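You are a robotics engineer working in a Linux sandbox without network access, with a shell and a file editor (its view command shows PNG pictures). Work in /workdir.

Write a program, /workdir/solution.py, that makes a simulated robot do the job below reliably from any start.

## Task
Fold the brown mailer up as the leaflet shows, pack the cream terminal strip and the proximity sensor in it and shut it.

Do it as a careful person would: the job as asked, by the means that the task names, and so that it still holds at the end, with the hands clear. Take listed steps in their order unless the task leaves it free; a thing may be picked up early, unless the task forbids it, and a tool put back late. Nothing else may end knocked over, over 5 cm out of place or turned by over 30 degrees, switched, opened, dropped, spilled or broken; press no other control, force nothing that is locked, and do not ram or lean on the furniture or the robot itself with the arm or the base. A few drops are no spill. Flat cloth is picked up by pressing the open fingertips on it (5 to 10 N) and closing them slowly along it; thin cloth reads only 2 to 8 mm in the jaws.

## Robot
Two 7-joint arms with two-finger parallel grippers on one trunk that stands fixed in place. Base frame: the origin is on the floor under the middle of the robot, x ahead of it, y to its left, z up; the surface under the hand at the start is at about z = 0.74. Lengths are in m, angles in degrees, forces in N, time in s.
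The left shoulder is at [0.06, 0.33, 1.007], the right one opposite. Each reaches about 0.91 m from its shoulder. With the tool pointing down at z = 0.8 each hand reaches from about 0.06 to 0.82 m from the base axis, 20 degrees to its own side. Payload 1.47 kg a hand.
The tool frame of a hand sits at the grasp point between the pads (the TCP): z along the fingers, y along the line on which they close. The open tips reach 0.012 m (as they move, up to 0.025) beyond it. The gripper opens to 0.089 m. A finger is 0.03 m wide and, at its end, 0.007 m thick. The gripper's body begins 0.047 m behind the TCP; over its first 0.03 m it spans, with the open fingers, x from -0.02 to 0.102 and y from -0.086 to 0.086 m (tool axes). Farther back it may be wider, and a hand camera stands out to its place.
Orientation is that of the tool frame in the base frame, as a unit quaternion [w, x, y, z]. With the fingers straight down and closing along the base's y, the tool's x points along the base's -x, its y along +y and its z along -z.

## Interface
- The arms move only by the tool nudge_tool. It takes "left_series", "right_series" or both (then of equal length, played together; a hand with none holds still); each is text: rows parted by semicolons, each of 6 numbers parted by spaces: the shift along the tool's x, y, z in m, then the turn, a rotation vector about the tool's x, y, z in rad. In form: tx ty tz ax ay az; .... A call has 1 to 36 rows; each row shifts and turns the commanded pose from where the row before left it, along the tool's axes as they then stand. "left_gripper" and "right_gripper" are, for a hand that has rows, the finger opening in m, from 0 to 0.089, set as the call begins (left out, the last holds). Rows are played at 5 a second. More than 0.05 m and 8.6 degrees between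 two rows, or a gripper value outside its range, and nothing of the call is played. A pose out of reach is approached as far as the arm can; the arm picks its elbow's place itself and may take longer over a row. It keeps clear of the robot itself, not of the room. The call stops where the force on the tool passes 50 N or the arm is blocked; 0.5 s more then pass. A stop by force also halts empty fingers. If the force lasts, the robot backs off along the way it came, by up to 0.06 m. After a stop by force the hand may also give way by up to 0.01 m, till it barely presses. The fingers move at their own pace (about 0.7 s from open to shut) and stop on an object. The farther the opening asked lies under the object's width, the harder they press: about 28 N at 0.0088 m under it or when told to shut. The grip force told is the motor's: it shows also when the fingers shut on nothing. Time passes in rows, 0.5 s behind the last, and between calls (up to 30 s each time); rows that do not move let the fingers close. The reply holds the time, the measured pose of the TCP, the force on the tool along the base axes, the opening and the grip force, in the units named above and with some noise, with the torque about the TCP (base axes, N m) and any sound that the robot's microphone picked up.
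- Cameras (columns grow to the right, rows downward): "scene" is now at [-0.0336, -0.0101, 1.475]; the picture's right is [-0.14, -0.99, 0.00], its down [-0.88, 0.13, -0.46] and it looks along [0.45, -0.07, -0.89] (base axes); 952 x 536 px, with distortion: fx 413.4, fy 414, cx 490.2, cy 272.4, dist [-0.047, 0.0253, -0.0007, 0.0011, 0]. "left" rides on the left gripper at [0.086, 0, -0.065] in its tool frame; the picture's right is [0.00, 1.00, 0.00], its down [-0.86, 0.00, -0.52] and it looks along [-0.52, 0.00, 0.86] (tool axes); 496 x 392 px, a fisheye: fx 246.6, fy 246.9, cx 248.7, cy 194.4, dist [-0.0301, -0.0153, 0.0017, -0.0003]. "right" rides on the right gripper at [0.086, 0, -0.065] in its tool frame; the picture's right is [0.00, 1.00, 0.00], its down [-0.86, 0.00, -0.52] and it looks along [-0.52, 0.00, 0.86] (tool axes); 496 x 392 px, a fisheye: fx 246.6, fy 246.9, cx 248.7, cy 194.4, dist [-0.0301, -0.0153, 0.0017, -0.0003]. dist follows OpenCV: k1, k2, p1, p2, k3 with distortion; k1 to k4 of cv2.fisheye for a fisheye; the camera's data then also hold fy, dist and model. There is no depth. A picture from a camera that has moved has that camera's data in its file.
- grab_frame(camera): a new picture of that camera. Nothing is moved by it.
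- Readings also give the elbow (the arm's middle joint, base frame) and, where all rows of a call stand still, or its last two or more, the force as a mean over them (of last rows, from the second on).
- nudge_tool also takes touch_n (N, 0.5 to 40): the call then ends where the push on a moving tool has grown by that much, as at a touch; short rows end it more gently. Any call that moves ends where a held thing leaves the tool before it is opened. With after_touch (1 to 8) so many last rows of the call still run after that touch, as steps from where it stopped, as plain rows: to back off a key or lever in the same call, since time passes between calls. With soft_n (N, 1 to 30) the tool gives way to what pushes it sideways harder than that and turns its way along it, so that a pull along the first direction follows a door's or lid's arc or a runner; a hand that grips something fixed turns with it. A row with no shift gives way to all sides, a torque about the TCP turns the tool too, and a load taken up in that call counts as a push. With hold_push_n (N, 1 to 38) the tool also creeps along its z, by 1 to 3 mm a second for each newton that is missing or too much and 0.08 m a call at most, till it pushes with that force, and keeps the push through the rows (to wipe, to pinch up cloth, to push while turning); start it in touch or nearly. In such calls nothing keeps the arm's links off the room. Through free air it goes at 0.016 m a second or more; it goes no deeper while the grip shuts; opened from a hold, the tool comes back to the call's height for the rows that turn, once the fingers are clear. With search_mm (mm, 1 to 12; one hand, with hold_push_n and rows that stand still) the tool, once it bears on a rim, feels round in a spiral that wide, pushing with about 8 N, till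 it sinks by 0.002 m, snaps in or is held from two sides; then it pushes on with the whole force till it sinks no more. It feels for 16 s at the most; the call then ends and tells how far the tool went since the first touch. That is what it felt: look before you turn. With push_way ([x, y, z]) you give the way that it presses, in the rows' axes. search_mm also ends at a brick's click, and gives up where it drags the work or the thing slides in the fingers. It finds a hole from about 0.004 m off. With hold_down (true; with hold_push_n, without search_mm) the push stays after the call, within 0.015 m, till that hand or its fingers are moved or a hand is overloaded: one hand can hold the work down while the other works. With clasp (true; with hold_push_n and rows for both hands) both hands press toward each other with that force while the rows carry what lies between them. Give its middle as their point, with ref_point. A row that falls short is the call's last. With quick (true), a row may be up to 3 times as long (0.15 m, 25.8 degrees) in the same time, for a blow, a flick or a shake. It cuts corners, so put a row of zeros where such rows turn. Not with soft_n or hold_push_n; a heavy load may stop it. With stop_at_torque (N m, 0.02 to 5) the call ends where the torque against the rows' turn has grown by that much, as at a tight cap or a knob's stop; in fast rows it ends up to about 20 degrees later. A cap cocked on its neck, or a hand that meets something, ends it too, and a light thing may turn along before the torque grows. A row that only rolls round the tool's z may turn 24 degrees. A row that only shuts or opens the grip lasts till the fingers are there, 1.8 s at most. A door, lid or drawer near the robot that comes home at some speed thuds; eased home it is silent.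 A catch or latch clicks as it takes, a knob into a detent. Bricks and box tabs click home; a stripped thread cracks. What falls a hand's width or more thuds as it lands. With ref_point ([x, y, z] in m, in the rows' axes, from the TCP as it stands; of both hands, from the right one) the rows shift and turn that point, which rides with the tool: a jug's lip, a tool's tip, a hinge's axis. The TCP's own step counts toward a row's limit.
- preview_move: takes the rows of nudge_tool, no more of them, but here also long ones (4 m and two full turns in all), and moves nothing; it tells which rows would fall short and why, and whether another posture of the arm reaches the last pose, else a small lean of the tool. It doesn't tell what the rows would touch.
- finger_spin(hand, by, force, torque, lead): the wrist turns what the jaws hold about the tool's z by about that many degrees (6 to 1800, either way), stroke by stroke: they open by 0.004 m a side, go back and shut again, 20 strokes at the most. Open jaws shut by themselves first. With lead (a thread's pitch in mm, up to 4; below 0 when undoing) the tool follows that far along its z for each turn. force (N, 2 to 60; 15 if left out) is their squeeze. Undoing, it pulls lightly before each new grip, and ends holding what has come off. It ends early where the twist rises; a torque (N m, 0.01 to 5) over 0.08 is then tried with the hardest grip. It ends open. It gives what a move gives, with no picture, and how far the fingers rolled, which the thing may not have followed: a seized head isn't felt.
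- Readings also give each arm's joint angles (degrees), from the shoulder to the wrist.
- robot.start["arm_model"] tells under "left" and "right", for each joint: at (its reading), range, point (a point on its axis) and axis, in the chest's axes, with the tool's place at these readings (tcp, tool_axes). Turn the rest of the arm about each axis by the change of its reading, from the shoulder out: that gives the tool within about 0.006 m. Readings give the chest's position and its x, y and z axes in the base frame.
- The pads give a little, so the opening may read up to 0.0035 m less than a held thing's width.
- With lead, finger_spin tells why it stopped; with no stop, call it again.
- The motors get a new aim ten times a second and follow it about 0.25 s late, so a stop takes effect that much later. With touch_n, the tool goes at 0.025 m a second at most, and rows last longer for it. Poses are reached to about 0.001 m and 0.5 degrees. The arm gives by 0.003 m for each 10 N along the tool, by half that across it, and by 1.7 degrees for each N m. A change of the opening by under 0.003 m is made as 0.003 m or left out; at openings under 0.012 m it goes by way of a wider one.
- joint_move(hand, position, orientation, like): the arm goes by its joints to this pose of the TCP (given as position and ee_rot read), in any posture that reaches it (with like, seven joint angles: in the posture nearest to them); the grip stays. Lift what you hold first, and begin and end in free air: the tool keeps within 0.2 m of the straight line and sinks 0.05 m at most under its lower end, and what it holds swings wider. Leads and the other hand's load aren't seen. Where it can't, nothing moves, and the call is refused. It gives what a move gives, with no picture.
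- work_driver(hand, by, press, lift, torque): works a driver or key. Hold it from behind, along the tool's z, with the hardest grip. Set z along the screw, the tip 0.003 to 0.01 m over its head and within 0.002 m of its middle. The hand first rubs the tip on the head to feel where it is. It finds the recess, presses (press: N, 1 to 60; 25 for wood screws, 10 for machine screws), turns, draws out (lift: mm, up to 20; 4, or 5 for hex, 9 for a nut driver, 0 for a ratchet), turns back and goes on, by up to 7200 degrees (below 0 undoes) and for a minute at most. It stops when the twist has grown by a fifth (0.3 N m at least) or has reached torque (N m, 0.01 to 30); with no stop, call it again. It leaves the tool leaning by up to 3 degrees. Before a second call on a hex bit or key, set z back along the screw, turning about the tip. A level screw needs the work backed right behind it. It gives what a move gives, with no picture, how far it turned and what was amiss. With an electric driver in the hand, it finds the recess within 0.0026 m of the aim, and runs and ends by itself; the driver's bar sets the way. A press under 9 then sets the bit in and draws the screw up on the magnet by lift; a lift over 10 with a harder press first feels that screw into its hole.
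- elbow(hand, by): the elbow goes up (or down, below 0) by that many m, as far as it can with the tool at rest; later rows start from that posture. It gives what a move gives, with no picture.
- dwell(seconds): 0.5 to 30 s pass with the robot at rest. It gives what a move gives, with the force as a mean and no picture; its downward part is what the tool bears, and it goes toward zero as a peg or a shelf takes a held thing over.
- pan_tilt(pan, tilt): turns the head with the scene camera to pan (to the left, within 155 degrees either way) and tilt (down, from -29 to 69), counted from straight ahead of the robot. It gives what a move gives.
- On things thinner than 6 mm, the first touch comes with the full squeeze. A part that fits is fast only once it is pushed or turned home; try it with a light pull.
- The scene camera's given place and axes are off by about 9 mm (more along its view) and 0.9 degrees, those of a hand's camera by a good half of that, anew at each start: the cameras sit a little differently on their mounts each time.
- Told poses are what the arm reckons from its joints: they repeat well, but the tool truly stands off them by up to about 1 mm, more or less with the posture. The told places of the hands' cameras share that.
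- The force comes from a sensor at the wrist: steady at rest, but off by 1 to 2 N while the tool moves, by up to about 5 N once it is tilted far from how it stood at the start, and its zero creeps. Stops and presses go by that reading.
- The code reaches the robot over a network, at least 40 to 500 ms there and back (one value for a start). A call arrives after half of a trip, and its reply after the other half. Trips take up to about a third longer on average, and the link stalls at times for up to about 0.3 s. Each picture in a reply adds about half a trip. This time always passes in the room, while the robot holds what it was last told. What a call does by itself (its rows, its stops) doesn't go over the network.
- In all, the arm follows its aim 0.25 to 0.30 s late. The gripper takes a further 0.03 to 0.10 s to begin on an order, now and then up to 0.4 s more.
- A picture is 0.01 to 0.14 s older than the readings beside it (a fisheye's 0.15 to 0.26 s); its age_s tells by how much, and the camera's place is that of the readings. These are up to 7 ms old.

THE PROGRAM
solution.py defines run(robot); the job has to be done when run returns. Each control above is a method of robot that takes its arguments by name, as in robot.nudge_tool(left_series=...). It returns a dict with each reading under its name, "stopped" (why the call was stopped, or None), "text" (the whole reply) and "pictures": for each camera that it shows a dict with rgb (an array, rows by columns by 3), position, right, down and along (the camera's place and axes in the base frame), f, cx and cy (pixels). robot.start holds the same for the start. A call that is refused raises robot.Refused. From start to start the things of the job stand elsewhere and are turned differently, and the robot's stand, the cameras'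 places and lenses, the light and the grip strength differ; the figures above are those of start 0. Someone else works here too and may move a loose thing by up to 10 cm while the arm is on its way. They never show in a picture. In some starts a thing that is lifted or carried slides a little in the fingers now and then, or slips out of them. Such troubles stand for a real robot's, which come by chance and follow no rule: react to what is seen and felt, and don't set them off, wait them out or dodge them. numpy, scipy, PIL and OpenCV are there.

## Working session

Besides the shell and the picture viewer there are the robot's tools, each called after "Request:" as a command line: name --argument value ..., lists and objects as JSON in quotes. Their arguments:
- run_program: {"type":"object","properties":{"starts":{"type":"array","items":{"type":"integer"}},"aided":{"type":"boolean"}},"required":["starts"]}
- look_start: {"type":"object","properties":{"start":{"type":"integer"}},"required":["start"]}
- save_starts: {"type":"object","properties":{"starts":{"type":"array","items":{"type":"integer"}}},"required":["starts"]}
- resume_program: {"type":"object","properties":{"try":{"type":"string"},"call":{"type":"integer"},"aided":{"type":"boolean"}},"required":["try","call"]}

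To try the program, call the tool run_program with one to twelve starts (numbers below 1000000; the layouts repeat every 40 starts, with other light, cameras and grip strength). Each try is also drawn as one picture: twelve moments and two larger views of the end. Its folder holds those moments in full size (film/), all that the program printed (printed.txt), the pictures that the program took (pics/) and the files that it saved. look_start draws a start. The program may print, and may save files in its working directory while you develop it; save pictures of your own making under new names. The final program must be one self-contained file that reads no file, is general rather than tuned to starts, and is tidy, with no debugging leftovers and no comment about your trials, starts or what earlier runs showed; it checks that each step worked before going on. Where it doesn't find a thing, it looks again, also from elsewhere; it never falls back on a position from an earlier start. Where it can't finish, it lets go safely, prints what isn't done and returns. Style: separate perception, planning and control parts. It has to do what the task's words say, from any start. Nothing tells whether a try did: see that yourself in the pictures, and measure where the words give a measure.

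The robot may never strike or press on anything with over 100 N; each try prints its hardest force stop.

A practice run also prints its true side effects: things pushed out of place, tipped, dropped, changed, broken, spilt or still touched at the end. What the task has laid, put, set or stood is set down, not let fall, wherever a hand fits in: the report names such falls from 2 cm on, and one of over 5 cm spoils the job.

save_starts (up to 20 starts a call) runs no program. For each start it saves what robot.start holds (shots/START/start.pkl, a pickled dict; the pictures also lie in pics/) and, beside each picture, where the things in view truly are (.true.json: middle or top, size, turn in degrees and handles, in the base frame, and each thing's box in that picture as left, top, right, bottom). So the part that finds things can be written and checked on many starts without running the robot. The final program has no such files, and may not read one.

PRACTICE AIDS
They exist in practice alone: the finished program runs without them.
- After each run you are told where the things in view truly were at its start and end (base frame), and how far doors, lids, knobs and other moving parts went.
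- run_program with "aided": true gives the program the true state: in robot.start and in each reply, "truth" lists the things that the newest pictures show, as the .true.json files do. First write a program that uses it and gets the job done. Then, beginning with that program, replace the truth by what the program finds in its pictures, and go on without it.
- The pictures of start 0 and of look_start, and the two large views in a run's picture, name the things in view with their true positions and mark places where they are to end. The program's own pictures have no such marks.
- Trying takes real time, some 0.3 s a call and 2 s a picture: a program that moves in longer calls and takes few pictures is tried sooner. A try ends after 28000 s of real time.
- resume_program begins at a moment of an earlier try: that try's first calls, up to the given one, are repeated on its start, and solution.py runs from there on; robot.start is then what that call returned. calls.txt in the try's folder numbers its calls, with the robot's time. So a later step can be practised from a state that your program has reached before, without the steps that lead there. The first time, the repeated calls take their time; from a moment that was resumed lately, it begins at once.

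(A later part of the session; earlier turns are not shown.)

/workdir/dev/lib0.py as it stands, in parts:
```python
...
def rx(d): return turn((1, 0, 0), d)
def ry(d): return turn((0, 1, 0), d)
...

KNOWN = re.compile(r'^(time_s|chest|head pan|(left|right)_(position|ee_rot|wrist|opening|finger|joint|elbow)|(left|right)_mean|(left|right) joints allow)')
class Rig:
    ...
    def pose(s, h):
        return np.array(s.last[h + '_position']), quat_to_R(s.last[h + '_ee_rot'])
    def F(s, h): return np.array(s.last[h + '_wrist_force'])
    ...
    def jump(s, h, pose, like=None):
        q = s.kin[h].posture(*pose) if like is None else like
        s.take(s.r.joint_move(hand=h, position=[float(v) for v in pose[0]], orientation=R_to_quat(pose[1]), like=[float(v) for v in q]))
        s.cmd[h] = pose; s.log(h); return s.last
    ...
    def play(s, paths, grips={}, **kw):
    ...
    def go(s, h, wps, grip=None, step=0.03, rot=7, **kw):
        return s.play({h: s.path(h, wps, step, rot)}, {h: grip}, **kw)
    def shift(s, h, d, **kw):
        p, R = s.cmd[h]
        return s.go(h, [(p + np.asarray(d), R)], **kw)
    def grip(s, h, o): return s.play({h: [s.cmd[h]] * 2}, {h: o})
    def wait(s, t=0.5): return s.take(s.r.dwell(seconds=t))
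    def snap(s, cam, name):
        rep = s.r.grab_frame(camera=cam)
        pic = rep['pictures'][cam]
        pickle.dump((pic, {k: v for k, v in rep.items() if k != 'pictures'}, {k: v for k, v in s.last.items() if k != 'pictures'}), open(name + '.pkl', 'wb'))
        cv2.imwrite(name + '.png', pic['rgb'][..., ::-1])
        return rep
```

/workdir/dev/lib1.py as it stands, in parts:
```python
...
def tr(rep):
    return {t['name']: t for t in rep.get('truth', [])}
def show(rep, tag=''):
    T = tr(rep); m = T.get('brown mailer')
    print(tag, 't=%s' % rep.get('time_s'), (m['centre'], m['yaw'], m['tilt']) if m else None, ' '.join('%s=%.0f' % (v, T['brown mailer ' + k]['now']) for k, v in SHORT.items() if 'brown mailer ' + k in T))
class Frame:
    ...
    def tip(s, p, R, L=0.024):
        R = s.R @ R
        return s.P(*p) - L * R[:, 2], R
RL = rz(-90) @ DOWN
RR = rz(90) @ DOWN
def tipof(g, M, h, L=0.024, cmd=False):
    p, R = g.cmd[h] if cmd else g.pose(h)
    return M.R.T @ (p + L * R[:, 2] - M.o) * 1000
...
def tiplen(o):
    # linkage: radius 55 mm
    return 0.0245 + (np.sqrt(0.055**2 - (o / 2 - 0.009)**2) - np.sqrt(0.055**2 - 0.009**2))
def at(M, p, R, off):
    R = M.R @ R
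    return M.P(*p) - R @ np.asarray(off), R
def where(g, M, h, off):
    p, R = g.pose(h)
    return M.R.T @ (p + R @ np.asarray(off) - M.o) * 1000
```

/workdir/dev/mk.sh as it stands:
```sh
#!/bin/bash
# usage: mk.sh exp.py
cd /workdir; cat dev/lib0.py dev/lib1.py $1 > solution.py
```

```bash
cd /workdir; cat >> dev/lib1.py <<'EOF'
def hold(g, M, h, x, y, R, f=15, z=3):
    g.go(h, [M.tip((x, y, z + 17), R)])
    g.go(h, [M.tip((x, y, z - 5), R)], step=0.003, touch_n=3)
    way = [float(v) for v in g.cmd[h][1].T @ [0, 0, -1]]
    g.play({h: [g.cmd[h]] * 6}, hold_push_n=f, push_way=way, hold_down=True)
    g.cmd[h] = g.pose(h)
EOF
cat > dev/e.py <<'EOF'

def run(robot):
    g = Rig(robot); M = Frame(robot.start); show(robot.start)
    HL = rx(-30) @ RL
    g.quiet = True
    o = 0.03
    g.grip('left', 0); g.grip('right', o)
    g.jump('left', M.tip((0, 60, 150), HL))
    g.jump('right', M.tip((-135, -30, 120), RR))
    hold(g, M, 'left', 10, 0, HL, 18)
    print('hold', g.F('left'))
    off = [0, o / 2, tiplen(o)]
    W = ry(-5) @ RR
    y = -20
    g.go('right', [at(M, (-124, y, 12), W, off)])
    r = g.go('right', [at(M, (-124, y, -5), W, off)], step=0.002, touch_n=2)
    z0 = where(g, M, 'right', off)[2]; print('z0', z0)
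    g.go('right', [at(M, (-121, y, z0 + 0.2), W, off)])
    robot.grab_frame(camera='scene')
    def sh(): 
        r = g.last; T = tr(r)
        print(where(g, M, 'right', off), g.F('right'), g.F('left'), T['brown mailer']['centre'], T['brown mailer']['tilt'], 'F', T['brown mailer front wall']['now'], r['right_opening'])
    for x, z in [(-118, 0.2), (-116, 0.2), (-115, 0.2), (-114.5, 3), (-114, 6), (-113, 10), (-111, 15), (-108, 20), (-100, 25), (-90, 30), (-80, 35), (-130, 35)]:
        g.go('right', [at(M, (x, y, z0 + z), W, off)], step=0.002); sh()
    g.wait(3); sh()
EOF
dev/mk.sh dev/e.py
```

```text
(no output)
```

Request:
run_program --starts '[6]' --aided true

```text
start 6: the program ran to its end; ended at 50 s after 24 calls; force stops 0; side effects: spares box is still touched; picture: runs/009_start6/film.png
truly, at the start (base frame, m): brown mailer middle [0.385, -0.051, 0.741], turned -93.0 degrees; cream terminal strip middle [0.385, 0.306, 0.748], turned -76.0 degrees; brown mailer inside top [0.389, -0.051, 0.743], turned -93.0 degrees; proximity sensor middle [0.378, -0.373, 0.752], turned -107.0 degrees; brown mailer left wall top middle [0.392, 0.109, 0.741], turned to 0.0 degrees (shut 90.0, open 0.0); brown mailer left outer wall middle [0.391, 0.074, 0.741], turned to -0.0 degrees (shut 90.0, open 0.0); brown mailer left inner wall middle [0.394, 0.143, 0.741], turned to 0.0 degrees (shut 90.0, open 0.0); brown mailer left front ear middle [0.304, 0.068, 0.741], turned to -0.0 degrees (shut 90.0, open 0.0); brown mailer left back ear middle [0.477, 0.06, 0.741], turned to 0.0 degrees (shut 90.0, open 0.0); brown mailer right inner wall middle [0.376, -0.245, 0.741], turned to 0.0 degrees (shut 90.0, open 0.0); brown mailer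 right wall top middle [0.378, -0.211, 0.741], turned to 0.0 degrees (shut 90.0, open 0.0); brown mailer right outer wall middle [0.379, -0.176, 0.741], turned to -0.0 degrees (shut 90.0, open 0.0); brown mailer right back ear middle [0.466, -0.17, 0.741], turned to 0.0 degrees (shut 90.0, open 0.0); brown mailer right front ear middle [0.293, -0.162, 0.741], turned to -0.0 degrees (shut 90.0, open 0.0); brown mailer front wall middle [0.297, -0.047, 0.741], turned to 0.0 degrees (shut 90.0, open 0.0); brown mailer back wall middle [0.473, -0.055, 0.741], turned to -0.0 degrees (shut 90.0, open 0.0)
truly, at the end (base frame, m): brown mailer middle [0.387, -0.052, 0.741], turned -93.0 degrees; cream terminal strip middle [0.385, 0.306, 0.748], turned -76.0 degrees; brown mailer inside top [0.391, -0.052, 0.743], turned -93.0 degrees; proximity sensor middle [0.378, -0.373, 0.752], turned -107.0 degrees; brown mailer front wall middle [0.299, -0.048, 0.742], turned to 0.9 degrees (shut 90.0, open 0.0); brown mailer back wall middle [0.475, -0.056, 0.742], turned to 0.0 degrees (shut 90.0, open 0.0); brown mailer left outer wall middle [0.392, 0.073, 0.742], turned to 0.0 degrees (shut 90.0, open 0.0); brown mailer right front ear middle [0.295, -0.163, 0.742], turned to 0.0 degrees (shut 90.0, open 0.0); brown mailer left back ear middle [0.478, 0.059, 0.742], turned to 0.0 degrees (shut 90.0, open 0.0); brown mailer right outer wall middle [0.381, -0.177, 0.742], turned to 0.0 degrees (shut 90.0, open 0.0); brown mailer left front ear middle [0.305, 0.066, 0.742], turned to 0.0 degrees (shut 90.0, open 0.0); brown mailer left wall top middle [0.394, 0.108, 0.742], turned to -0.0 degrees (shut 90.0, open 0.0); brown mailer right back ear middle [0.468, -0.171, 0.742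], turned to 0.0 degrees (shut 90.0, open 0.0); brown mailer lid middle [0.561, -0.06, 0.742], turned to -0.0 degrees (shut 90.0, open 0.0); brown mailer right wall top middle [0.38, -0.212, 0.742], turned to -0.0 degrees (shut 90.0, open 0.0); brown mailer left inner wall middle [0.395, 0.142, 0.742], turned to -0.0 degrees (shut 90.0, open 0.0)
truly, parts that move: brown mailer left wall top turns from 90 (shut) to 0 (open) degrees: 0 at the start, 0 to 0 on the way, -0 at the end; brown mailer left outer wall turns from 90 (shut) to 0 (open) degrees: -0 at the start, -0 to -0 on the way, 0 at the end; brown mailer left inner wall turns from 90 (shut) to 0 (open) degrees: 0 at the start, 0 to 0 on the way, -0 at the end; brown mailer left front ear turns from 90 (shut) to 0 (open) degrees: -0 at the start, -0 to -0 on the way, 0 at the end; brown mailer left back ear turns from 90 (shut) to 0 (open) degrees: 0 at the start, 0 to 0 on the way, 0 at the end; brown mailer right inner wall turns from 90 (shut) to 0 (open) degrees: 0 at the start, 0 to 0 on the way, 0 at the end; brown mailer right wall top turns from 90 (shut) to 0 (open) degrees: 0 at the start, 0 to 0 on the way, -0 at the end; brown mailer right outer wall turns from 90 (shut) to 0 (open) degrees: -0 at the start, -0 to -0 on the way, 0 at the end
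 t=0.0 ([0.385, -0.051, 0.741], -93.0, 0) F=0 B=-0 lfe=-0 rfe=-0 lbe=0 rbe=0 lo=-0 ro=-0 lt=0 rt=0 li=0 ri=0
   ! left_still pressing with: 18
hold [-4.4  3.7 18.1]
   ! left_still pressing with: 18
   ! left_still pressing with: 18
z0 1.1049756187442306
   ! left_still pressing with: 18
   ! left_still pressing with: 18
[-118.9  -19.6    1.2] [-0.4  0.2 -0.1] [-4.1  3.6 17.9] [0.386, -0.052, 0.741] 0 F 0.0 0.03
   ! left_still pressing with: 18
[-117.3  -20.3    1.2] [-2.1  0.5  0.3] [-4.3  3.7 18.2] [0.386, -0.052, 0.741] 0 F -0.0 0.03
   ! left_still pressing with: 18
[-117.1  -20.3    1.2] [-2.7  0.   0.3] [-4.2  3.3 17.9] [0.386, -0.052, 0.741] 0 F 0.0 0.0305
   ! left_still pressing with: 18
[-115.7  -20.3    3. ] [-3.  -0.2 -0.3] [-3.6  3.3 17.9] [0.387, -0.052, 0.741] 0 F 1.4 0.0305
   ! left_still pressing with: 18
[-114.3  -19.1    7. ] [ 0.   0.1 -0.3] [-3.7  3.5 18.1] [0.387, -0.052, 0.741] 0 F 0.9 0.03
   ! left_still pressing with: 18
[-113.9  -20.    11.4] [-0.1  0.3  0.2] [-3.5  3.3 17.6] [0.387, -0.052, 0.741] 0 F 0.9 0.03
   ! left_still pressing with: 18
[-111.7  -19.8   15.8] [-0.3  0.1 -0.1] [-3.6  3.2 17.8] [0.387, -0.052, 0.741] 0 F 0.9 0.03
   ! left_still pressing with: 18
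[-109.   -19.5   21.6] [-0.4  0.2 -0.1] [-3.5  3.3 17.8] [0.387, -0.052, 0.741] 0 F 0.9 0.03
   ! left_still pressing with: 18
[-100.3  -19.7   26.3] [-0.3  0.2  0.2] [-3.1  3.1 17.7] [0.387, -0.052, 0.741] 0 F 0.9 0.03
   ! left_still pressing with: 18
[-90.9 -20.3  31.3] [-0.3  0.1  0.3] [-3.3  3.3 17.7] [0.387, -0.052, 0.741] 0 F 0.9 0.03
   ! left_still pressing with: 18
[-80.9 -20.2  37. ] [-0.4  0.2  0.1] [-3.4  3.2 17.7] [0.387, -0.052, 0.741] 0 F 0.9 0.03
   ! left_still pressing with: 18
[-131.6  -20.1   37.2] [-0.3  0.1 -0.2] [-3.1  2.7 17.1] [0.387, -0.052, 0.741] 0 F 0.9 0.03
   ! left_still pressing with: 18
[-131.4  -20.1   37.2] [-0.4 -0.1  0. ] [-2.9  3.1 17.5] [0.387, -0.052, 0.741] 0 F 0.9 0.03
```

```bash
cd /workdir; sed -i 's/|(left|right)_mean|/|(left|right)_mean|(left|right)_still|/' dev/lib0.py; cat > dev/e.py <<'EOF'

def run(robot):
    g = Rig(robot); M = Frame(robot.start)
    HL = rx(-30) @ RL
    g.quiet = True
    o = 0.03
    g.grip('left', 0); g.grip('right', o)
    g.jump('left', M.tip((0, 60, 150), HL))
    g.jump('right', M.tip((-135, -30, 120), RR))
    hold(g, M, 'left', 30, 0, HL, 22)
    off = [0, o / 2, tiplen(o)]
    W = ry(-5) @ RR
    y = -20
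    g.go('right', [at(M, (-124, y, 12), W, off)])
    r = g.go('right', [at(M, (-124, y, -5), W, off)], step=0.002, touch_n=2)
    z0 = where(g, M, 'right', off)[2]; print('z0', z0)
    g.go('right', [at(M, (-121, y, z0 - 0.5), W, off)])
    robot.grab_frame(camera='scene')
    def sh(): 
        r = g.last; T = tr(r)
        print(where(g, M, 'right', off), g.F('right'), T['brown mailer']['centre'][0], T['brown mailer']['tilt'], 'F', T['brown mailer front wall']['now'], r['right_opening'])
    for x, z in [(-116, -0.5), (-114, -0.5), (-112.5, -0.5), (-112, 3), (-111, 6), (-110, 10), (-108, 15), (-104, 20), (-100, 25), (-130, 25), (-130, 5), (-110, 5), (-100, 20), (-90, 30), (-130, 30), (-110, 20), (-75, 40), (-110, 40), (-60, 45), (-100, 45), (-45, 45), (-100, 45)]:
        g.go('right', [at(M, (x, y, z0 + z), W, off)], step=0.004); sh()
    g.wait(3); sh()
EOF
dev/mk.sh dev/e.py
```

```text
(no output)
```

Request:
run_program --starts '[6]' --aided true

```text
start 6: the program ran to its end; ended at 72 s after 34 calls; force stops 0; side effects: spares box is still touched; picture: runs/010_start6/film.png
truly, at the start (base frame, m): brown mailer middle [0.385, -0.051, 0.741], turned -93.0 degrees; cream terminal strip middle [0.385, 0.306, 0.748], turned -76.0 degrees; brown mailer inside top [0.389, -0.051, 0.743], turned -93.0 degrees; proximity sensor middle [0.378, -0.373, 0.752], turned -107.0 degrees; brown mailer left wall top middle [0.392, 0.109, 0.741], turned to 0.0 degrees (shut 90.0, open 0.0); brown mailer left outer wall middle [0.391, 0.074, 0.741], turned to -0.0 degrees (shut 90.0, open 0.0); brown mailer left inner wall middle [0.394, 0.143, 0.741], turned to 0.0 degrees (shut 90.0, open 0.0); brown mailer left front ear middle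 [0.304, 0.068, 0.741], turned to -0.0 degrees (shut 90.0, open 0.0); brown mailer left back ear middle [0.477, 0.06, 0.741], turned to 0.0 degrees (shut 90.0, open 0.0); brown mailer right inner wall middle [0.376, -0.245, 0.741], turned to 0.0 degrees (shut 90.0, open 0.0); brown mailer right wall top middle [0.378, -0.211, 0.741], turned to 0.0 degrees (shut 90.0, open 0.0); brown mailer right outer wall middle [0.379, -0.176, 0.741], turned to -0.0 degrees (shut 90.0, open 0.0); brown mailer right back ear middle [0.466, -0.17, 0.741], turned to 0.0 degrees (shut 90.0, open 0.0); brown mailer right front ear middle [0.293, -0.162, 0.741], turned to -0.0 degrees (shut 90.0, open 0.0); brown mailer front wall middle [0.297, -0.047, 0.741], turned to 0.0 degrees (shut 90.0, open 0.0); brown mailer back wall middle [0.473, -0.055, 0.741], turned to -0.0 degrees (shut 90.0, open 0.0)
truly, at the end (base frame, m): brown mailer middle [0.39, -0.054, 0.741], turned -92.0 degrees; cream terminal strip middle [0.385, 0.306, 0.748], turned -76.0 degrees; brown mailer inside top [0.394, -0.054, 0.743], turned -92.0 degrees; proximity sensor middle [0.378, -0.373, 0.752], turned -107.0 degrees; brown mailer back wall middle [0.478, -0.057, 0.741], turned to -0.0 degrees (shut 90.0, open 0.0); brown mailer front wall middle [0.302, -0.051, 0.742], turned to 0.0 degrees (shut 90.0, open 0.0); brown mailer right front ear middle [0.299, -0.166, 0.742], turned to 0.0 degrees (shut 90.0, open 0.0); brown mailer left outer wall middle [0.395, 0.071, 0.742], turned to 0.0 degrees (shut 90.0, open 0.0); brown mailer left back ear middle [0.481, 0.058, 0.742], turned to 0.0 degrees (shut 90.0, open 0.0); brown mailer right back ear middle [0.472, -0.172, 0.742], turned to 0.0 degrees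 (shut 90.0, open 0.0); brown mailer right outer wall middle [0.385, -0.179, 0.741], turned to -0.0 degrees (shut 90.0, open 0.0); brown mailer left front ear middle [0.308, 0.064, 0.742], turned to 0.0 degrees (shut 90.0, open 0.0); brown mailer lid middle [0.564, -0.061, 0.742], turned to 0.1 degrees (shut 90.0, open 0.0); brown mailer left wall top middle [0.396, 0.106, 0.742], turned to -0.0 degrees (shut 90.0, open 0.0); brown mailer left lid wing middle [0.569, 0.044, 0.742], turned to 0.0 degrees (shut 90.0, open 0.0); brown mailer right wall top middle [0.384, -0.214, 0.741], turned to 0.0 degrees (shut 90.0, open 0.0)
truly, parts that move: brown mailer left wall top turns from 90 (shut) to 0 (open) degrees: 0 at the start, 0 to 0 on the way, -0 at the end; brown mailer left outer wall turns from 90 (shut) to 0 (open) degrees: -0 at the start, -0 to -0 on the way, 0 at the end; brown mailer left inner wall turns from 90 (shut) to 0 (open) degrees: 0 at the start, 0 to 0 on the way, 0 at the end; brown mailer left front ear turns from 90 (shut) to 0 (open) degrees: -0 at the start, -0 to -0 on the way, 0 at the end; brown mailer left back ear turns from 90 (shut) to 0 (open) degrees: 0 at the start, 0 to 0 on the way, 0 at the end; brown mailer right inner wall turns from 90 (shut) to 0 (open) degrees: 0 at the start, 0 to 0 on the way, 0 at the end; brown mailer right wall top turns from 90 (shut) to 0 (open) degrees: 0 at the start, 0 to 0 on the way, 0 at the end; brown mailer right outer wall turns from 90 (shut) to 0 (open) degrees: -0 at the start, -0 to -0 on the way, -0 at the end
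z0 0.8874362579470718
[-116.8  -19.5    0.8] [-2.7  0.5  1.5] 0.386 0 F -0.0 0.0305
[-116.1  -19.7    0.8] [-4.7 -0.5  3.1] 0.387 0 F 0.0 0.0307
[-115.3  -19.7    1. ] [-7.8 -0.5  4.7] 0.387 0 F -0.0 0.0312
[-114.1  -20.6    2.6] [-4.9  0.4 -0.3] 0.388 0 F 1.6 0.0307
[-113.6  -20.7    5.2] [-5.4 -0.3 -0.1] 0.389 0 F 3.9 0.0307
[-112.9  -21.2    8.4] [-5.6 -0.2 -1.4] 0.389 0 F 6.8 0.0307
[-107.7  -20.3   15.9] [-0.3  0.  -0.4] 0.39 0 F 0.0 0.03
[-104.1  -20.    20.3] [-0.1  0.2 -0.1] 0.39 0 F 0.0 0.03
[-99.5 -19.7  26.7] [0.  0.  0.1] 0.39 0 F 0.0 0.03
[-129.5  -19.5   26.2] [-0.1 -0.1  0.2] 0.39 0 F 0.0 0.03
[-128.8  -19.6    5.6] [-0.5  0.4  0. ] 0.39 0 F 0.0 0.03
[-109.3  -20.1    5.8] [-0.2  0.1  0.1] 0.39 0 F 0.0 0.03
[-99.1 -20.2  20.7] [-0.3 -0.1  0. ] 0.39 0 F 0.0 0.03
[-89.1 -19.4  30.6] [ 0.  -0.1  0.1] 0.39 0 F 0.0 0.03
[-129.4  -19.9   30.2] [-0.1  0.   0.1] 0.39 0 F 0.0 0.03
[-108.9  -20.    20.2] [-0.2 -0.2  0.3] 0.39 0 F 0.0 0.03
[-74.1 -19.4  39.6] [-0.2  0.1  0.1] 0.39 0 F 0.0 0.03
[-109.5  -20.2   39.1] [-0.2  0.  -0.2] 0.39 0 F 0.0 0.03
[-58.4 -19.8  44.3] [-0.2  0.   0.1] 0.39 0 F 0.0 0.03
[-99.  -19.7  43.4] [-0.2  0.1  0.1] 0.39 0 F 0.0 0.03
[-43.9 -19.5  43.5] [-0.5  0.4  0. ] 0.39 0 F 0.0 0.03
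[-98.9 -19.4  43.3] [-0.1  0.2 -0.1] 0.39 0 F 0.0 0.03
[-98.6 -19.6  43.3] [-0.2  0.3  0. ] 0.39 0 F 0.0 0.03
```

```bash
cd /workdir; cat > dev/e.py <<'EOF'

def run(robot):
    g = Rig(robot); M = Frame(robot.start)
    HL = rx(-30) @ RL
    g.quiet = True
    o = 0.03
    g.grip('left', 0); g.grip('right', o)
    g.jump('left', M.tip((0, 60, 150), HL))
    g.jump('right', M.tip((-135, -30, 120), RR))
    hold(g, M, 'left', 30, 0, HL, 25)
    off = [0, o / 2, tiplen(o)]
    robot.grab_frame(camera='scene')
    def sh(): 
        r = g.last; T = tr(r)
        print(where(g, M, 'right', off), g.F('right'), T['brown mailer']['centre'][0], T['brown mailer']['tilt'], 'F', T['brown mailer front wall']['now'], r['right_opening'])
    y = -20
    for phi, top, pre in [(1, 12, 3), (1, 20, 3), (1, 30, 3), (4, 40, 3), (8, 50, 3)]:
        W = ry(-phi) @ RR
        M = Frame(g.last)
        g.go('right', [at(M, (-124, y, 12), W, off)])
        r = g.go('right', [at(M, (-124, y, -5), W, off)], step=0.002, touch_n=2)
        z0 = where(g, M, 'right', off)[2]; print('phi', phi, 'top', top, 'z0', z0)
        g.go('right', [at(M, (-122, y, z0 - 0.3), W, off)])
        g.go('right', [at(M, (-110, y, z0 - 0.3), W, off)], step=0.002, touch_n=3); sh()
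        x0 = where(g, M, 'right', off)[0]
        pts = [(x0 + pre, y, z0 - .3)] * 2 + [(x0 + pre + 61 * (1 - np.cos(t)) + 3 * t, y, z0 + 61 * np.sin(t)) for t in np.radians(np.linspace(0, top, top // 5 + 1)[1:])]
        g.play({'right': [at(M, p, W, off) for p in pts]}); sh()
        g.go('right', [at(M, (-135, y, pts[-1][2] - 5), W, off)], step=0.005); sh()
EOF
dev/mk.sh dev/e.py
```

```text
(no output)
```

Request:
run_program --starts '[6]' --aided true

```text
start 6: the program ran to its end; ended at 71 s after 38 calls; force stops 0; side effects: spares box is still touched; picture: runs/011_start6/film.png
truly, at the start (base frame, m): brown mailer middle [0.385, -0.051, 0.741], turned -93.0 degrees; cream terminal strip middle [0.385, 0.306, 0.748], turned -76.0 degrees; brown mailer inside top [0.389, -0.051, 0.743], turned -93.0 degrees; proximity sensor middle [0.378, -0.373, 0.752], turned -107.0 degrees; brown mailer left wall top middle [0.392, 0.109, 0.741], turned to 0.0 degrees (shut 90.0, open 0.0); brown mailer left outer wall middle [0.391, 0.074, 0.741], turned to -0.0 degrees (shut 90.0, open 0.0); brown mailer left inner wall middle [0.394, 0.143, 0.741], turned to 0.0 degrees (shut 90.0, open 0.0); brown mailer left front ear middle [0.304, 0.068, 0.741], turned to -0.0 degrees (shut 90.0, open 0.0); brown mailer left back ear middle [0.477, 0.06, 0.741], turned to 0.0 degrees (shut 90.0, open 0.0); brown mailer right inner wall middle [0.376, -0.245, 0.741], turned to 0.0 degrees (shut 90.0, open 0.0); brown mailer right wall top middle [0.378, -0.211, 0.741], turned to 0.0 degrees (shut 90.0, open 0.0); brown mailer right outer wall middle [0.379, -0.176, 0.741], turned to -0.0 degrees (shut 90.0, open 0.0); brown mailer right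 back ear middle [0.466, -0.17, 0.741], turned to 0.0 degrees (shut 90.0, open 0.0); brown mailer right front ear middle [0.293, -0.162, 0.741], turned to -0.0 degrees (shut 90.0, open 0.0); brown mailer front wall middle [0.297, -0.047, 0.741], turned to 0.0 degrees (shut 90.0, open 0.0); brown mailer back wall middle [0.473, -0.055, 0.741], turned to -0.0 degrees (shut 90.0, open 0.0)
truly, at the end (base frame, m): brown mailer middle [0.387, -0.053, 0.741], turned -93.0 degrees; cream terminal strip middle [0.385, 0.306, 0.748], turned -76.0 degrees; brown mailer inside top [0.391, -0.053, 0.743], turned -93.0 degrees; proximity sensor middle [0.378, -0.373, 0.752], turned -107.0 degrees; brown mailer back wall middle [0.476, -0.057, 0.741], turned to 0.0 degrees (shut 90.0, open 0.0); brown mailer front wall middle [0.3, -0.049, 0.742], turned to 0.8 degrees (shut 90.0, open 0.0); brown mailer left outer wall middle [0.393, 0.072, 0.742], turned to 0.0 degrees (shut 90.0, open 0.0); brown mailer left back ear middle [0.479, 0.058, 0.742], turned to 0.0 degrees (shut 90.0, open 0.0); brown mailer right front ear middle [0.296, -0.164, 0.742], turned to 0.0 degrees (shut 90.0, open 0.0); brown mailer right back ear middle [0.469, -0.172, 0.742], turned to 0.0 degrees (shut 90.0, open 0.0); brown mailer right outer wall middle [0.382, -0.178, 0.741], turned to 0.0 degrees (shut 90.0, open 0.0); brown mailer lid middle [0.562, -0.061, 0.742], turned to 0.0 degrees (shut 90.0, open 0.0); brown mailer left wall top middle [0.395, 0.107, 0.742], turned to -0.0 degrees (shut 90.0, open 0.0); brown mailer left front ear middle [0.306, 0.066, 0.742], turned to 0.0 degrees (shut 90.0, open 0.0); brown mailer left lid wing middle [0.567, 0.044, 0.742], turned to 0.0 degrees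 (shut 90.0, open 0.0); brown mailer right wall top middle [0.38, -0.213, 0.742], turned to 0.0 degrees (shut 90.0, open 0.0)
truly, parts that move: brown mailer left wall top turns from 90 (shut) to 0 (open) degrees: 0 at the start, 0 to 0 on the way, -0 at the end; brown mailer left outer wall turns from 90 (shut) to 0 (open) degrees: -0 at the start, -0 to -0 on the way, 0 at the end; brown mailer left inner wall turns from 90 (shut) to 0 (open) degrees: 0 at the start, 0 to 0 on the way, 0 at the end; brown mailer left front ear turns from 90 (shut) to 0 (open) degrees: -0 at the start, -0 to -0 on the way, 0 at the end; brown mailer left back ear turns from 90 (shut) to 0 (open) degrees: 0 at the start, 0 to 0 on the way, 0 at the end; brown mailer right inner wall turns from 90 (shut) to 0 (open) degrees: 0 at the start, 0 to 0 on the way, 0 at the end; brown mailer right wall top turns from 90 (shut) to 0 (open) degrees: 0 at the start, 0 to 0 on the way, 0 at the end; brown mailer right outer wall turns from 90 (shut) to 0 (open) degrees: -0 at the start, -0 to -0 on the way, 0 at the end
phi 1 top 12 z0 2.875003820587141
[-121.1  -20.2    2.8] [0.  0.1 0.3] 0.387 0 F -0.0 0.03
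[-115.6  -19.5   15.6] [-0.2  0.   0. ] 0.387 0 F -0.0 0.03
[-134.6  -19.3   10. ] [0.  0.1 0.1] 0.387 0 F -0.0 0.03
phi 1 top 20 z0 2.675055628989065
[-118.4  -19.8    2.7] [-0.2  0.   0.4] 0.387 0 F -0.0 0.03
[-110.5  -18.9   23.6] [-0.2  0.1  0. ] 0.387 0 F -0.0 0.03
[-135.7  -19.7   18.8] [0.1 0.2 0.2] 0.387 0 F -0.0 0.03
phi 1 top 30 z0 2.775055628989054
[-117.2  -19.2    3.3] [ 0.5 -0.9  2. ] 0.387 0 F -0.0 0.03
[-105.2  -19.    33.7] [0.  0.3 0. ] 0.387 0 F -0.0 0.03
[-135.5  -19.5   28.8] [-0.2 -0.2  0.1] 0.387 0 F -0.0 0.03
phi 4 top 40 z0 1.107789866136022
[-118.9  -18.6    1.5] [-0.1  0.1  0.1] 0.387 0 F 0.0 0.03
[-100.   -19.7   40.5] [ 0.1  0.1 -0.1] 0.387 0 F 0.8 0.03
[-135.7  -19.8   35.7] [-0.3  0.1  0. ] 0.387 0 F 0.8 0.03
phi 8 top 50 z0 1.2359581924510366
[-121.4  -19.9    1.1] [-0.2  0.   0.3] 0.387 0 F 0.8 0.03
[-93.1 -19.1  48.7] [-0.4  0.   0. ] 0.387 0 F 0.8 0.03
[-134.6  -19.    42.9] [-0.6 -0.1 -0.1] 0.387 0 F 0.8 0.03
```

```bash
cd /workdir; cat > dev/e.py <<'EOF'

def run(robot):
    g = Rig(robot); M = Frame(robot.start)
    HL = rx(-25) @ RL
    g.quiet = True
    o = 0.05
    g.grip('left', 0); g.grip('right', o)
    g.jump('left', M.tip((20, 60, 150), HL))
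    g.jump('right', M.tip((-135, -30, 120), RR))
    hold(g, M, 'left', 35, 0, HL, 35)
    off = [0, o / 2, tiplen(o)]
    robot.grab_frame(camera='scene')
    def sh(): 
        r = g.last; T = tr(r)
        print(where(g, M, 'right', off), g.F('right'), g.F('left'), T['brown mailer']['centre'][0], T['brown mailer']['tilt'], 'F', T['brown mailer front wall']['now'], r['right_opening'])
    y = -20
    W = ry(-5) @ RR
    M = Frame(g.last)
    g.go('right', [at(M, (-123, y, 12), W, off)])
    r = g.go('right', [at(M, (-123, y, -5), W, off)], step=0.002, touch_n=2)
    z0 = where(g, M, 'right', off)[2]; print('z0', z0)
    g.go('right', [at(M, (-119, y, z0 - 0.3), W, off)])
    way = [float(v) for v in W.T @ [1, 0, 0]]
    g.play({'right': [g.cmd['right']] * 8}, hold_push_n=10, push_way=way); sh()
    for i in range(8):
        g.cmd['right'] = g.pose('right')
        g.shift('right', [0.0005 * i, 0, 0.004], step=0.001, hold_push_n=10, push_way=way); sh()
        if abs(g.F('right')[0]) < 1: break
    g.cmd['right'] = g.pose('right')
    g.shift('right', [-0.03, 0, -0.005], step=0.005); sh()
    g.wait(5); sh()
EOF
dev/mk.sh dev/e.py
```

```text
(no output)
```

Request:
run_program --starts '[6]' --aided true

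```text
start 6: the program ran to its end; ended at 50 s after 22 calls; force stops 0; side effects: spares box is still touched; picture: runs/012_start6/film.png
truly, at the start (base frame, m): brown mailer middle [0.385, -0.051, 0.741], turned -93.0 degrees; cream terminal strip middle [0.385, 0.306, 0.748], turned -76.0 degrees; brown mailer inside top [0.389, -0.051, 0.743], turned -93.0 degrees; proximity sensor middle [0.378, -0.373, 0.752], turned -107.0 degrees; brown mailer left wall top middle [0.392, 0.109, 0.741], turned to 0.0 degrees (shut 90.0, open 0.0); brown mailer left outer wall middle [0.391, 0.074, 0.741], turned to -0.0 degrees (shut 90.0, open 0.0); brown mailer left inner wall middle [0.394, 0.143, 0.741], turned to 0.0 degrees (shut 90.0, open 0.0); brown mailer left front ear middle [0.304, 0.068, 0.741], turned to -0.0 degrees (shut 90.0, open 0.0); brown mailer left back ear middle [0.477, 0.06, 0.741], turned to 0.0 degrees (shut 90.0, open 0.0); brown mailer right inner wall middle [0.376, -0.245, 0.741], turned to 0.0 degrees (shut 90.0, open 0.0); brown mailer right wall top middle [0.378, -0.211, 0.741], turned to 0.0 degrees (shut 90.0, open 0.0); brown mailer right outer wall middle [0.379, -0.176, 0.741], turned to -0.0 degrees (shut 90.0, open 0.0); brown mailer right back ear middle [0.466, -0.17, 0.741], turned to 0.0 degrees (shut 90.0, open 0.0); brown mailer right front ear middle [0.293, -0.162, 0.741], turned to -0.0 degrees (shut 90.0, open 0.0); brown mailer front wall middle [0.297, -0.047, 0.741], turned to 0.0 degrees (shut 90.0, open 0.0); brown mailer back wall middle [0.473, -0.055, 0.741], turned to -0.0 degrees (shut 90.0, open 0.0)
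truly, at the end (base frame, m): brown mailer middle [0.394, -0.055, 0.741], turned -92.0 degrees; cream terminal strip middle [0.385, 0.306, 0.748], turned -76.0 degrees; brown mailer inside top [0.398, -0.055, 0.743], turned -92.0 degrees; proximity sensor middle [0.378, -0.373, 0.752], turned -107.0 degrees; brown mailer front wall middle [0.307, -0.052, 0.746], turned to 9.0 degrees (shut 90.0, open 0.0); brown mailer back wall middle [0.482, -0.059, 0.741], turned to 0.0 degrees (shut 90.0, open 0.0); brown mailer right front ear middle [0.303, -0.167, 0.746], turned to 0.0 degrees (shut 90.0, open 0.0); brown mailer left back ear middle [0.485, 0.056, 0.742], turned to 0.0 degrees (shut 90.0, open 0.0); brown mailer left outer wall middle [0.399, 0.07, 0.742], turned to 0.0 degrees (shut 90.0, open 0.0); brown mailer right back ear middle [0.476, -0.173, 0.742], turned to 0.0 degrees (shut 90.0, open 0.0); brown mailer right outer wall middle [0.389, -0.18, 0.742], turned to 0.0 degrees (shut 90.0, open 0.0); brown mailer left front ear middle [0.312, 0.063, 0.746], turned to 0.0 degrees (shut 90.0, open 0.0); brown mailer lid middle [0.568, -0.062, 0.742], turned to 0.1 degrees (shut 90.0, open 0.0); brown mailer left wall top middle [0.4, 0.105, 0.742], turned to -0.0 degrees (shut 90.0, open 0.0); brown mailer left lid wing middle [0.573, 0.043, 0.742], turned to 0.0 degrees (shut 90.0, open 0.0); brown mailer right wall top middle [0.387, -0.215, 0.742], turned to -0.0 degrees (shut 90.0, open 0.0)
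truly, parts that move: brown mailer left wall top turns from 90 (shut) to 0 (open) degrees: 0 at the start, 0 to 0 on the way, -0 at the end; brown mailer left outer wall turns from 90 (shut) to 0 (open) degrees: -0 at the start, -0 to -0 on the way, 0 at the end; brown mailer left inner wall turns from 90 (shut) to 0 (open) degrees: 0 at the start, 0 to 0 on the way, 0 at the end; brown mailer left front ear turns from 90 (shut) to 0 (open) degrees: -0 at the start, -0 to -0 on the way, 0 at the end; brown mailer left back ear turns from 90 (shut) to 0 (open) degrees: 0 at the start, 0 to 0 on the way, 0 at the end; brown mailer right inner wall turns from 90 (shut) to 0 (open) degrees: 0 at the start, 0 to 0 on the way, 0 at the end; brown mailer right wall top turns from 90 (shut) to 0 (open) degrees: 0 at the start, 0 to 0 on the way, -0 at the end; brown mailer right outer wall turns from 90 (shut) to 0 (open) degrees: -0 at the start, -0 to -0 on the way, 0 at the end
z0 1.16675595319915
[-114.2  -20.7    0.6] [-8.7 -0.6  5.3] [-5.9  6.3 33.2] 0.39 0 F -0.0 0.0515
[-112.9  -21.2    2.8] [-7.9 -0.1  0.3] [-5.7  5.8 34.2] 0.391 0 F 2.0 0.0512
[-111.4  -21.7    5.7] [-9.1 -1.4 -0.3] [-3.8  5.6 33.2] 0.392 0 F 4.6 0.0515
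[-110.   -22.1    9.6] [-10.2  -1.1  -0.8] [-3.   5.5 34.4] 0.393 0 F 8.2 0.0515
[-109.1  -22.1   13.8] [-10.   -0.7  -0.9] [-3.2  5.7 34.3] 0.393 0 F 12.0 0.0515
[-107.8  -22.    18. ] [-9.  -0.6 -1.6] [-2.6  5.4 33.8] 0.394 0 F 15.9 0.0515
[-106.1  -22.2   22.6] [-10.7  -0.9  -0.4] [-2.7  5.4 34. ] 0.394 0 F 20.4 0.0515
[-104.1  -22.4   26.9] [-8.5 -1.  -0.3] [-2.5  5.  33.9] 0.394 0 F 24.7 0.0515
[-101.5  -22.4   31.9] [-10.   -2.5   2.2] [-2.3  5.2 33.7] 0.394 0 F 29.6 0.0515
[-126.1  -21.7   27.9] [-0.2  0.1  0.2] [-2.5  5.2 33.9] 0.394 0 F 9.0 0.05
[-125.8  -21.6   28. ] [-0.1  0.   0.2] [-2.5  5.1 34. ] 0.394 0 F 9.0 0.05
```

```bash
cd /workdir; python3 - <<'EOF'
import pickle
s=pickle.load(open('shots/6/start.pkl','rb'))
m={k:s[k] for k in ('arm_model','chest axes','chest position')}
open('dev/lib1.py','a').write('MODEL = %r\n'%pickle.dumps(m))
EOF
cat > dev/e.py <<'EOF'

def run(robot):
    g = Rig(robot); print('arm_model' in robot.start)
    M = Frame(robot.grab_frame(camera='scene'))
    g.quiet = True
    def sh(): 
        r = g.last; T = tr(r)
        print(tipof(g, M, 'right'), g.F('right'), T['brown mailer']['centre'][0], T['brown mailer']['tilt'], 'F', T['brown mailer front wall']['now'])
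    y = -55
    W = rx(8) @ RR
    g.go('right', [M.tip((-140, y, 30), W)], grip=0)
    g.go('right', [M.tip((-135, y, 4), W)])
    for pts in [[(-120, 4), (-100, 20), (-90, 30)], [(-115, 20), (-90, 30), (-65, 40)], [(-90, 35), (-50, 42)], [(-80, 40), (-38, 42)], [(-70, 42), (-28, 36)]]:
        g.go('right', [M.tip((x, y, z), W) for x, z in pts], step=0.005); sh()
        g.wait(2); sh()
        g.go('right', [M.tip((pts[-1][0] - 45, y, pts[-1][1] - 5), W)], step=0.005); sh()
        g.wait(5); sh()
    g.wait(30); sh()
    g.snap('scene', 's')
EOF
dev/mk.sh dev/e.py
```

```text
(no output)
```

Request:
resume_program --try "runs/012_start6" --call 22 --aided true

```text
start 6: the program ran to its end; ended at 155 s after 25 calls; force stops 1, the hardest at 50 N; side effects: spares box is still touched; picture: runs/013_start6/film.png
truly, at the start (base frame, m): brown mailer middle [0.385, -0.051, 0.741], turned -93.0 degrees; cream terminal strip middle [0.385, 0.306, 0.748], turned -76.0 degrees; brown mailer inside top [0.389, -0.051, 0.743], turned -93.0 degrees; proximity sensor middle [0.378, -0.373, 0.752], turned -107.0 degrees; brown mailer left wall top middle [0.392, 0.109, 0.741], turned to 0.0 degrees (shut 90.0, open 0.0); brown mailer left outer wall middle [0.391, 0.074, 0.741], turned to -0.0 degrees (shut 90.0, open 0.0); brown mailer left inner wall middle [0.394, 0.143, 0.741], turned to 0.0 degrees (shut 90.0, open 0.0); brown mailer left front ear middle [0.304, 0.068, 0.741], turned to -0.0 degrees (shut 90.0, open 0.0); brown mailer left back ear middle [0.477, 0.06, 0.741], turned to 0.0 degrees (shut 90.0, open 0.0); brown mailer right inner wall middle [0.376, -0.245, 0.741], turned to 0.0 degrees (shut 90.0, open 0.0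); brown mailer right wall top middle [0.378, -0.211, 0.741], turned to 0.0 degrees (shut 90.0, open 0.0); brown mailer right outer wall middle [0.379, -0.176, 0.741], turned to -0.0 degrees (shut 90.0, open 0.0); brown mailer right back ear middle [0.466, -0.17, 0.741], turned to 0.0 degrees (shut 90.0, open 0.0); brown mailer right front ear middle [0.293, -0.162, 0.741], turned to -0.0 degrees (shut 90.0, open 0.0); brown mailer front wall middle [0.297, -0.047, 0.741], turned to 0.0 degrees (shut 90.0, open 0.0); brown mailer back wall middle [0.473, -0.055, 0.741], turned to -0.0 degrees (shut 90.0, open 0.0)
truly, at the end (base frame, m): brown mailer middle [0.407, -0.055, 0.741], turned -88.0 degrees; cream terminal strip middle [0.385, 0.306, 0.748], turned -76.0 degrees; brown mailer inside top [0.411, -0.055, 0.743], turned -88.0 degrees; proximity sensor middle [0.378, -0.373, 0.752], turned -107.0 degrees; brown mailer back wall middle [0.495, -0.052, 0.741], turned to -0.0 degrees (shut 90.0, open 0.0); brown mailer front wall middle [0.32, -0.058, 0.747], turned to 10.6 degrees (shut 90.0, open 0.0); brown mailer right front ear middle [0.325, -0.172, 0.747], turned to 0.0 degrees (shut 90.0, open 0.0); brown mailer left outer wall middle [0.403, 0.07, 0.742], turned to 0.0 degrees (shut 90.0, open 0.0); brown mailer left back ear middle [0.49, 0.063, 0.742], turned to 0.1 degrees (shut 90.0, open 0.0); brown mailer right outer wall middle [0.411, -0.18, 0.742], turned to 0.1 degrees (shut 90.0, open 0.0); brown mailer right back ear middle [0.497, -0.167, 0.742], turned to 0.0 degrees (shut 90.0, open 0.0); brown mailer right wall top middle [0.412, -0.214, 0.742], turned to -0.0 degrees (shut 90.0, open 0.0); brown mailer lid middle [0.581, -0.049, 0.742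], turned to 0.0 degrees (shut 90.0, open 0.0); brown mailer left wall top middle [0.402, 0.105, 0.742], turned to -0.0 degrees (shut 90.0, open 0.0); brown mailer left front ear middle [0.317, 0.057, 0.747], turned to -0.0 degrees (shut 90.0, open 0.0); brown mailer right inner wall middle [0.413, -0.249, 0.742], turned to -0.0 degrees (shut 90.0, open 0.0)
truly, parts that move: brown mailer left wall top turns from 90 (shut) to 0 (open) degrees: 0 at the start, 0 to 0 on the way, -0 at the end; brown mailer left outer wall turns from 90 (shut) to 0 (open) degrees: -0 at the start, -0 to -0 on the way, 0 at the end; brown mailer left inner wall turns from 90 (shut) to 0 (open) degrees: 0 at the start, 0 to 0 on the way, 0 at the end; brown mailer left front ear turns from 90 (shut) to 0 (open) degrees: -0 at the start, -0 to -0 on the way, -0 at the end; brown mailer left back ear turns from 90 (shut) to 0 (open) degrees: 0 at the start, 0 to 0.1 on the way, 0.1 at the end; brown mailer right inner wall turns from 90 (shut) to 0 (open) degrees: 0 at the start, 0 to 0 on the way, -0 at the end; brown mailer right wall top turns from 90 (shut) to 0 (open) degrees: 0 at the start, 0 to 0 on the way, -0 at the end; brown mailer right outer wall turns from 90 (shut) to 0 (open) degrees: -0 at the start, -0 to 0.1 on the way, 0.1 at the end
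True
   ! stops so far: 1, the hardest at 50 N
   ! stopped in row 9 (left hand): the force on the tool passed its limit at 50 N (the readings are from after the stop); the commanded pose is now the measured one
[-115.7  -59.7   10.9] [-0.1 -0.2  0.2] 0.407 0 F 10.7
   ! stops so far: 1, the hardest at 50 N
[-115.7  -59.6   11.1] [-0.1 -0.4  0.2] 0.407 0 F 10.7
   ! stops so far: 1, the hardest at 50 N
[-135.5  -55.4   25.3] [ 0.  -0.1 -0.1] 0.407 0 F 10.7
   ! stops so far: 1, the hardest at 50 N
[-135.3  -55.3   25.4] [ 0.  -0.1  0.2] 0.407 0 F 10.7
   ! stops so far: 1, the hardest at 50 N
[-64.7 -55.4  39.1] [-0.3 -0.2 -0.2] 0.407 0 F 10.7
   ! stops so far: 1, the hardest at 50 N
[-64.7 -55.2  39.2] [-0.1 -0.2  0. ] 0.407 0 F 10.7
   ! stops so far: 1, the hardest at 50 N
[-109.7  -55.5   33.8] [ 0.2  0.1 -0.2] 0.407 0 F 10.7
   ! stops so far: 1, the hardest at 50 N
[-109.5  -55.5   33.9] [ 0.  -0.2 -0.3] 0.407 0 F 10.7
   ! stops so far: 1, the hardest at 50 N
[-50.1 -55.2  41.7] [-0.2 -0.2 -0.2] 0.407 0 F 10.7
   ! stops so far: 1, the hardest at 50 N
[-50.  -55.2  41.7] [-0.2 -0.1 -0.2] 0.407 0 F 10.7
   ! stops so far: 1, the hardest at 50 N
[-94.9 -55.5  36.2] [-0.1 -0.3 -0.1] 0.407 0 F 10.7
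   ! stops so far: 1, the hardest at 50 N
[-94.7 -55.5  36.2] [ 0.  -0.3 -0.2] 0.407 0 F 10.7
   ! stops so far: 1, the hardest at 50 N
[-37.1 -55.3  40.7] [-0.2 -0.4  0. ] 0.407 0 F 10.7
   ! stops so far: 1, the hardest at 50 N
[-37.4 -55.2  40.7] [-0.2 -0.4 -0.2] 0.407 0 F 10.7
   ! stops so far: 1, the hardest at 50 N
[-82.5 -56.1  36.1] [ 0.1 -0.2  0. ] 0.407 0 F 10.7
   ! stops so far: 1, the hardest at 50 N
[-82.5 -56.1  36. ] [-0.2 -0.5 -0.2] 0.407 0 F 10.7
   ! stops so far: 1, the hardest at 50 N
[-27.6 -56.3  34.2] [ 0.  -0.2 -0.1] 0.407 0 F 10.7
   ! stops so far: 1, the hardest at 50 N
[-27.6 -56.4  34.2] [-0.2 -0.2 -0.1] 0.407 0 F 10.7
   ! stops so far: 1, the hardest at 50 N
[-72.6 -56.3  29.6] [ 0.1 -0.1 -0.4] 0.407 0 F 10.7
   ! stops so far: 1, the hardest at 50 N
[-72.3 -56.2  29.6] [ 0.  -0.2 -0.3] 0.407 0 F 10.7
   ! stops so far: 1, the hardest at 50 N
[-72.3 -56.2  29.6] [ 0.2 -0.3 -0.1] 0.407 0 F 10.6
```

```bash
cd /workdir; sed -i 's/|(left|right)_still|/|(left|right)_still|stops so far|/' dev/lib0.py; cat > dev/e.py <<'EOF'

def run(robot):
    g = Rig(robot); M = Frame(robot.start)
    HL = rx(-25) @ RL
    g.quiet = True
    o = 0.04
    g.grip('left', 0); g.grip('right', o)
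    g.jump('left', M.tip((20, 60, 150), HL))
    g.jump('right', M.tip((-135, -30, 120), RR))
    hold(g, M, 'left', 40, 10, HL, 30)
    off = [0, o / 2, tiplen(o)]
    robot.grab_frame(camera='scene')
    def sh(): 
        r = g.last; T = tr(r)
        print(where(g, M, 'right', off), g.F('right'), tipof(g, M, 'left')[:2], g.F('left')[:2], T['brown mailer']['centre'][0], 'F', T['brown mailer front wall']['now'])
    y = -20
    W = ry(-6) @ RR
    M = Frame(g.last)
    g.go('right', [at(M, (-123, y, 12), W, off)])
    r = g.go('right', [at(M, (-123, y, -5), W, off)], step=0.002, touch_n=2)
    z0 = where(g, M, 'right', off)[2]; sh()
    g.go('right', [at(M, (-119, y, z0 - 0.1), W, off)])
    way = [float(v) for v in W.T @ [1, 0, 0]]
    g.play({'right': [g.cmd['right']] * 6}, hold_push_n=8, push_way=way); sh()
    g.cmd['right'] = g.pose('right')
    x0 = where(g, M, 'right', off)[0]
    pts = [(x0 + 61 * (1 - np.cos(t)), y, z0 + 61 * np.sin(t)) for t in np.radians([2, 4, 7, 10, 14, 18, 23, 28, 34, 40, 45, 50])]
    g.play({'right': [at(M, p, W, off) for p in pts]}, hold_push_n=8, push_way=way); sh()
    g.cmd['right'] = g.pose('right')
    hx = where(g, M, 'right', off)[0] + 61 * np.cos(np.radians(50)) - 1.5
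    print('hinge', hx)
    def arc(r, a, y=y): return at(M, (hx - r * np.cos(np.radians(a)), y, 1.5 + r * np.sin(np.radians(a))), W, off)
    g.go('right', [arc(63, 42), arc(66, 30), arc(70, 20)], step=0.005); sh()
    W = rx(12) @ ry(-10) @ RR; y = -60
    g.go('right', [arc(66, 12, y)], step=0.01); sh()
    prev = 15
    for top in (70, 90, 105, 115, 125, 135):
        g.go('right', [arc(np.interp(a, [15, 80], [58, 48]), a, y) for a in np.linspace(prev, top, 8)], step=0.006); sh()
        prev = top - 35
        g.go('right', [arc(np.interp(a, [15, 80], [58, 48]), a, y) for a in np.linspace(top, prev, 5)], step=0.006); sh()
    g.wait(30); sh()
    g.snap('scene', 's')
EOF
dev/mk.sh dev/e.py
```

```text
(no output)
```

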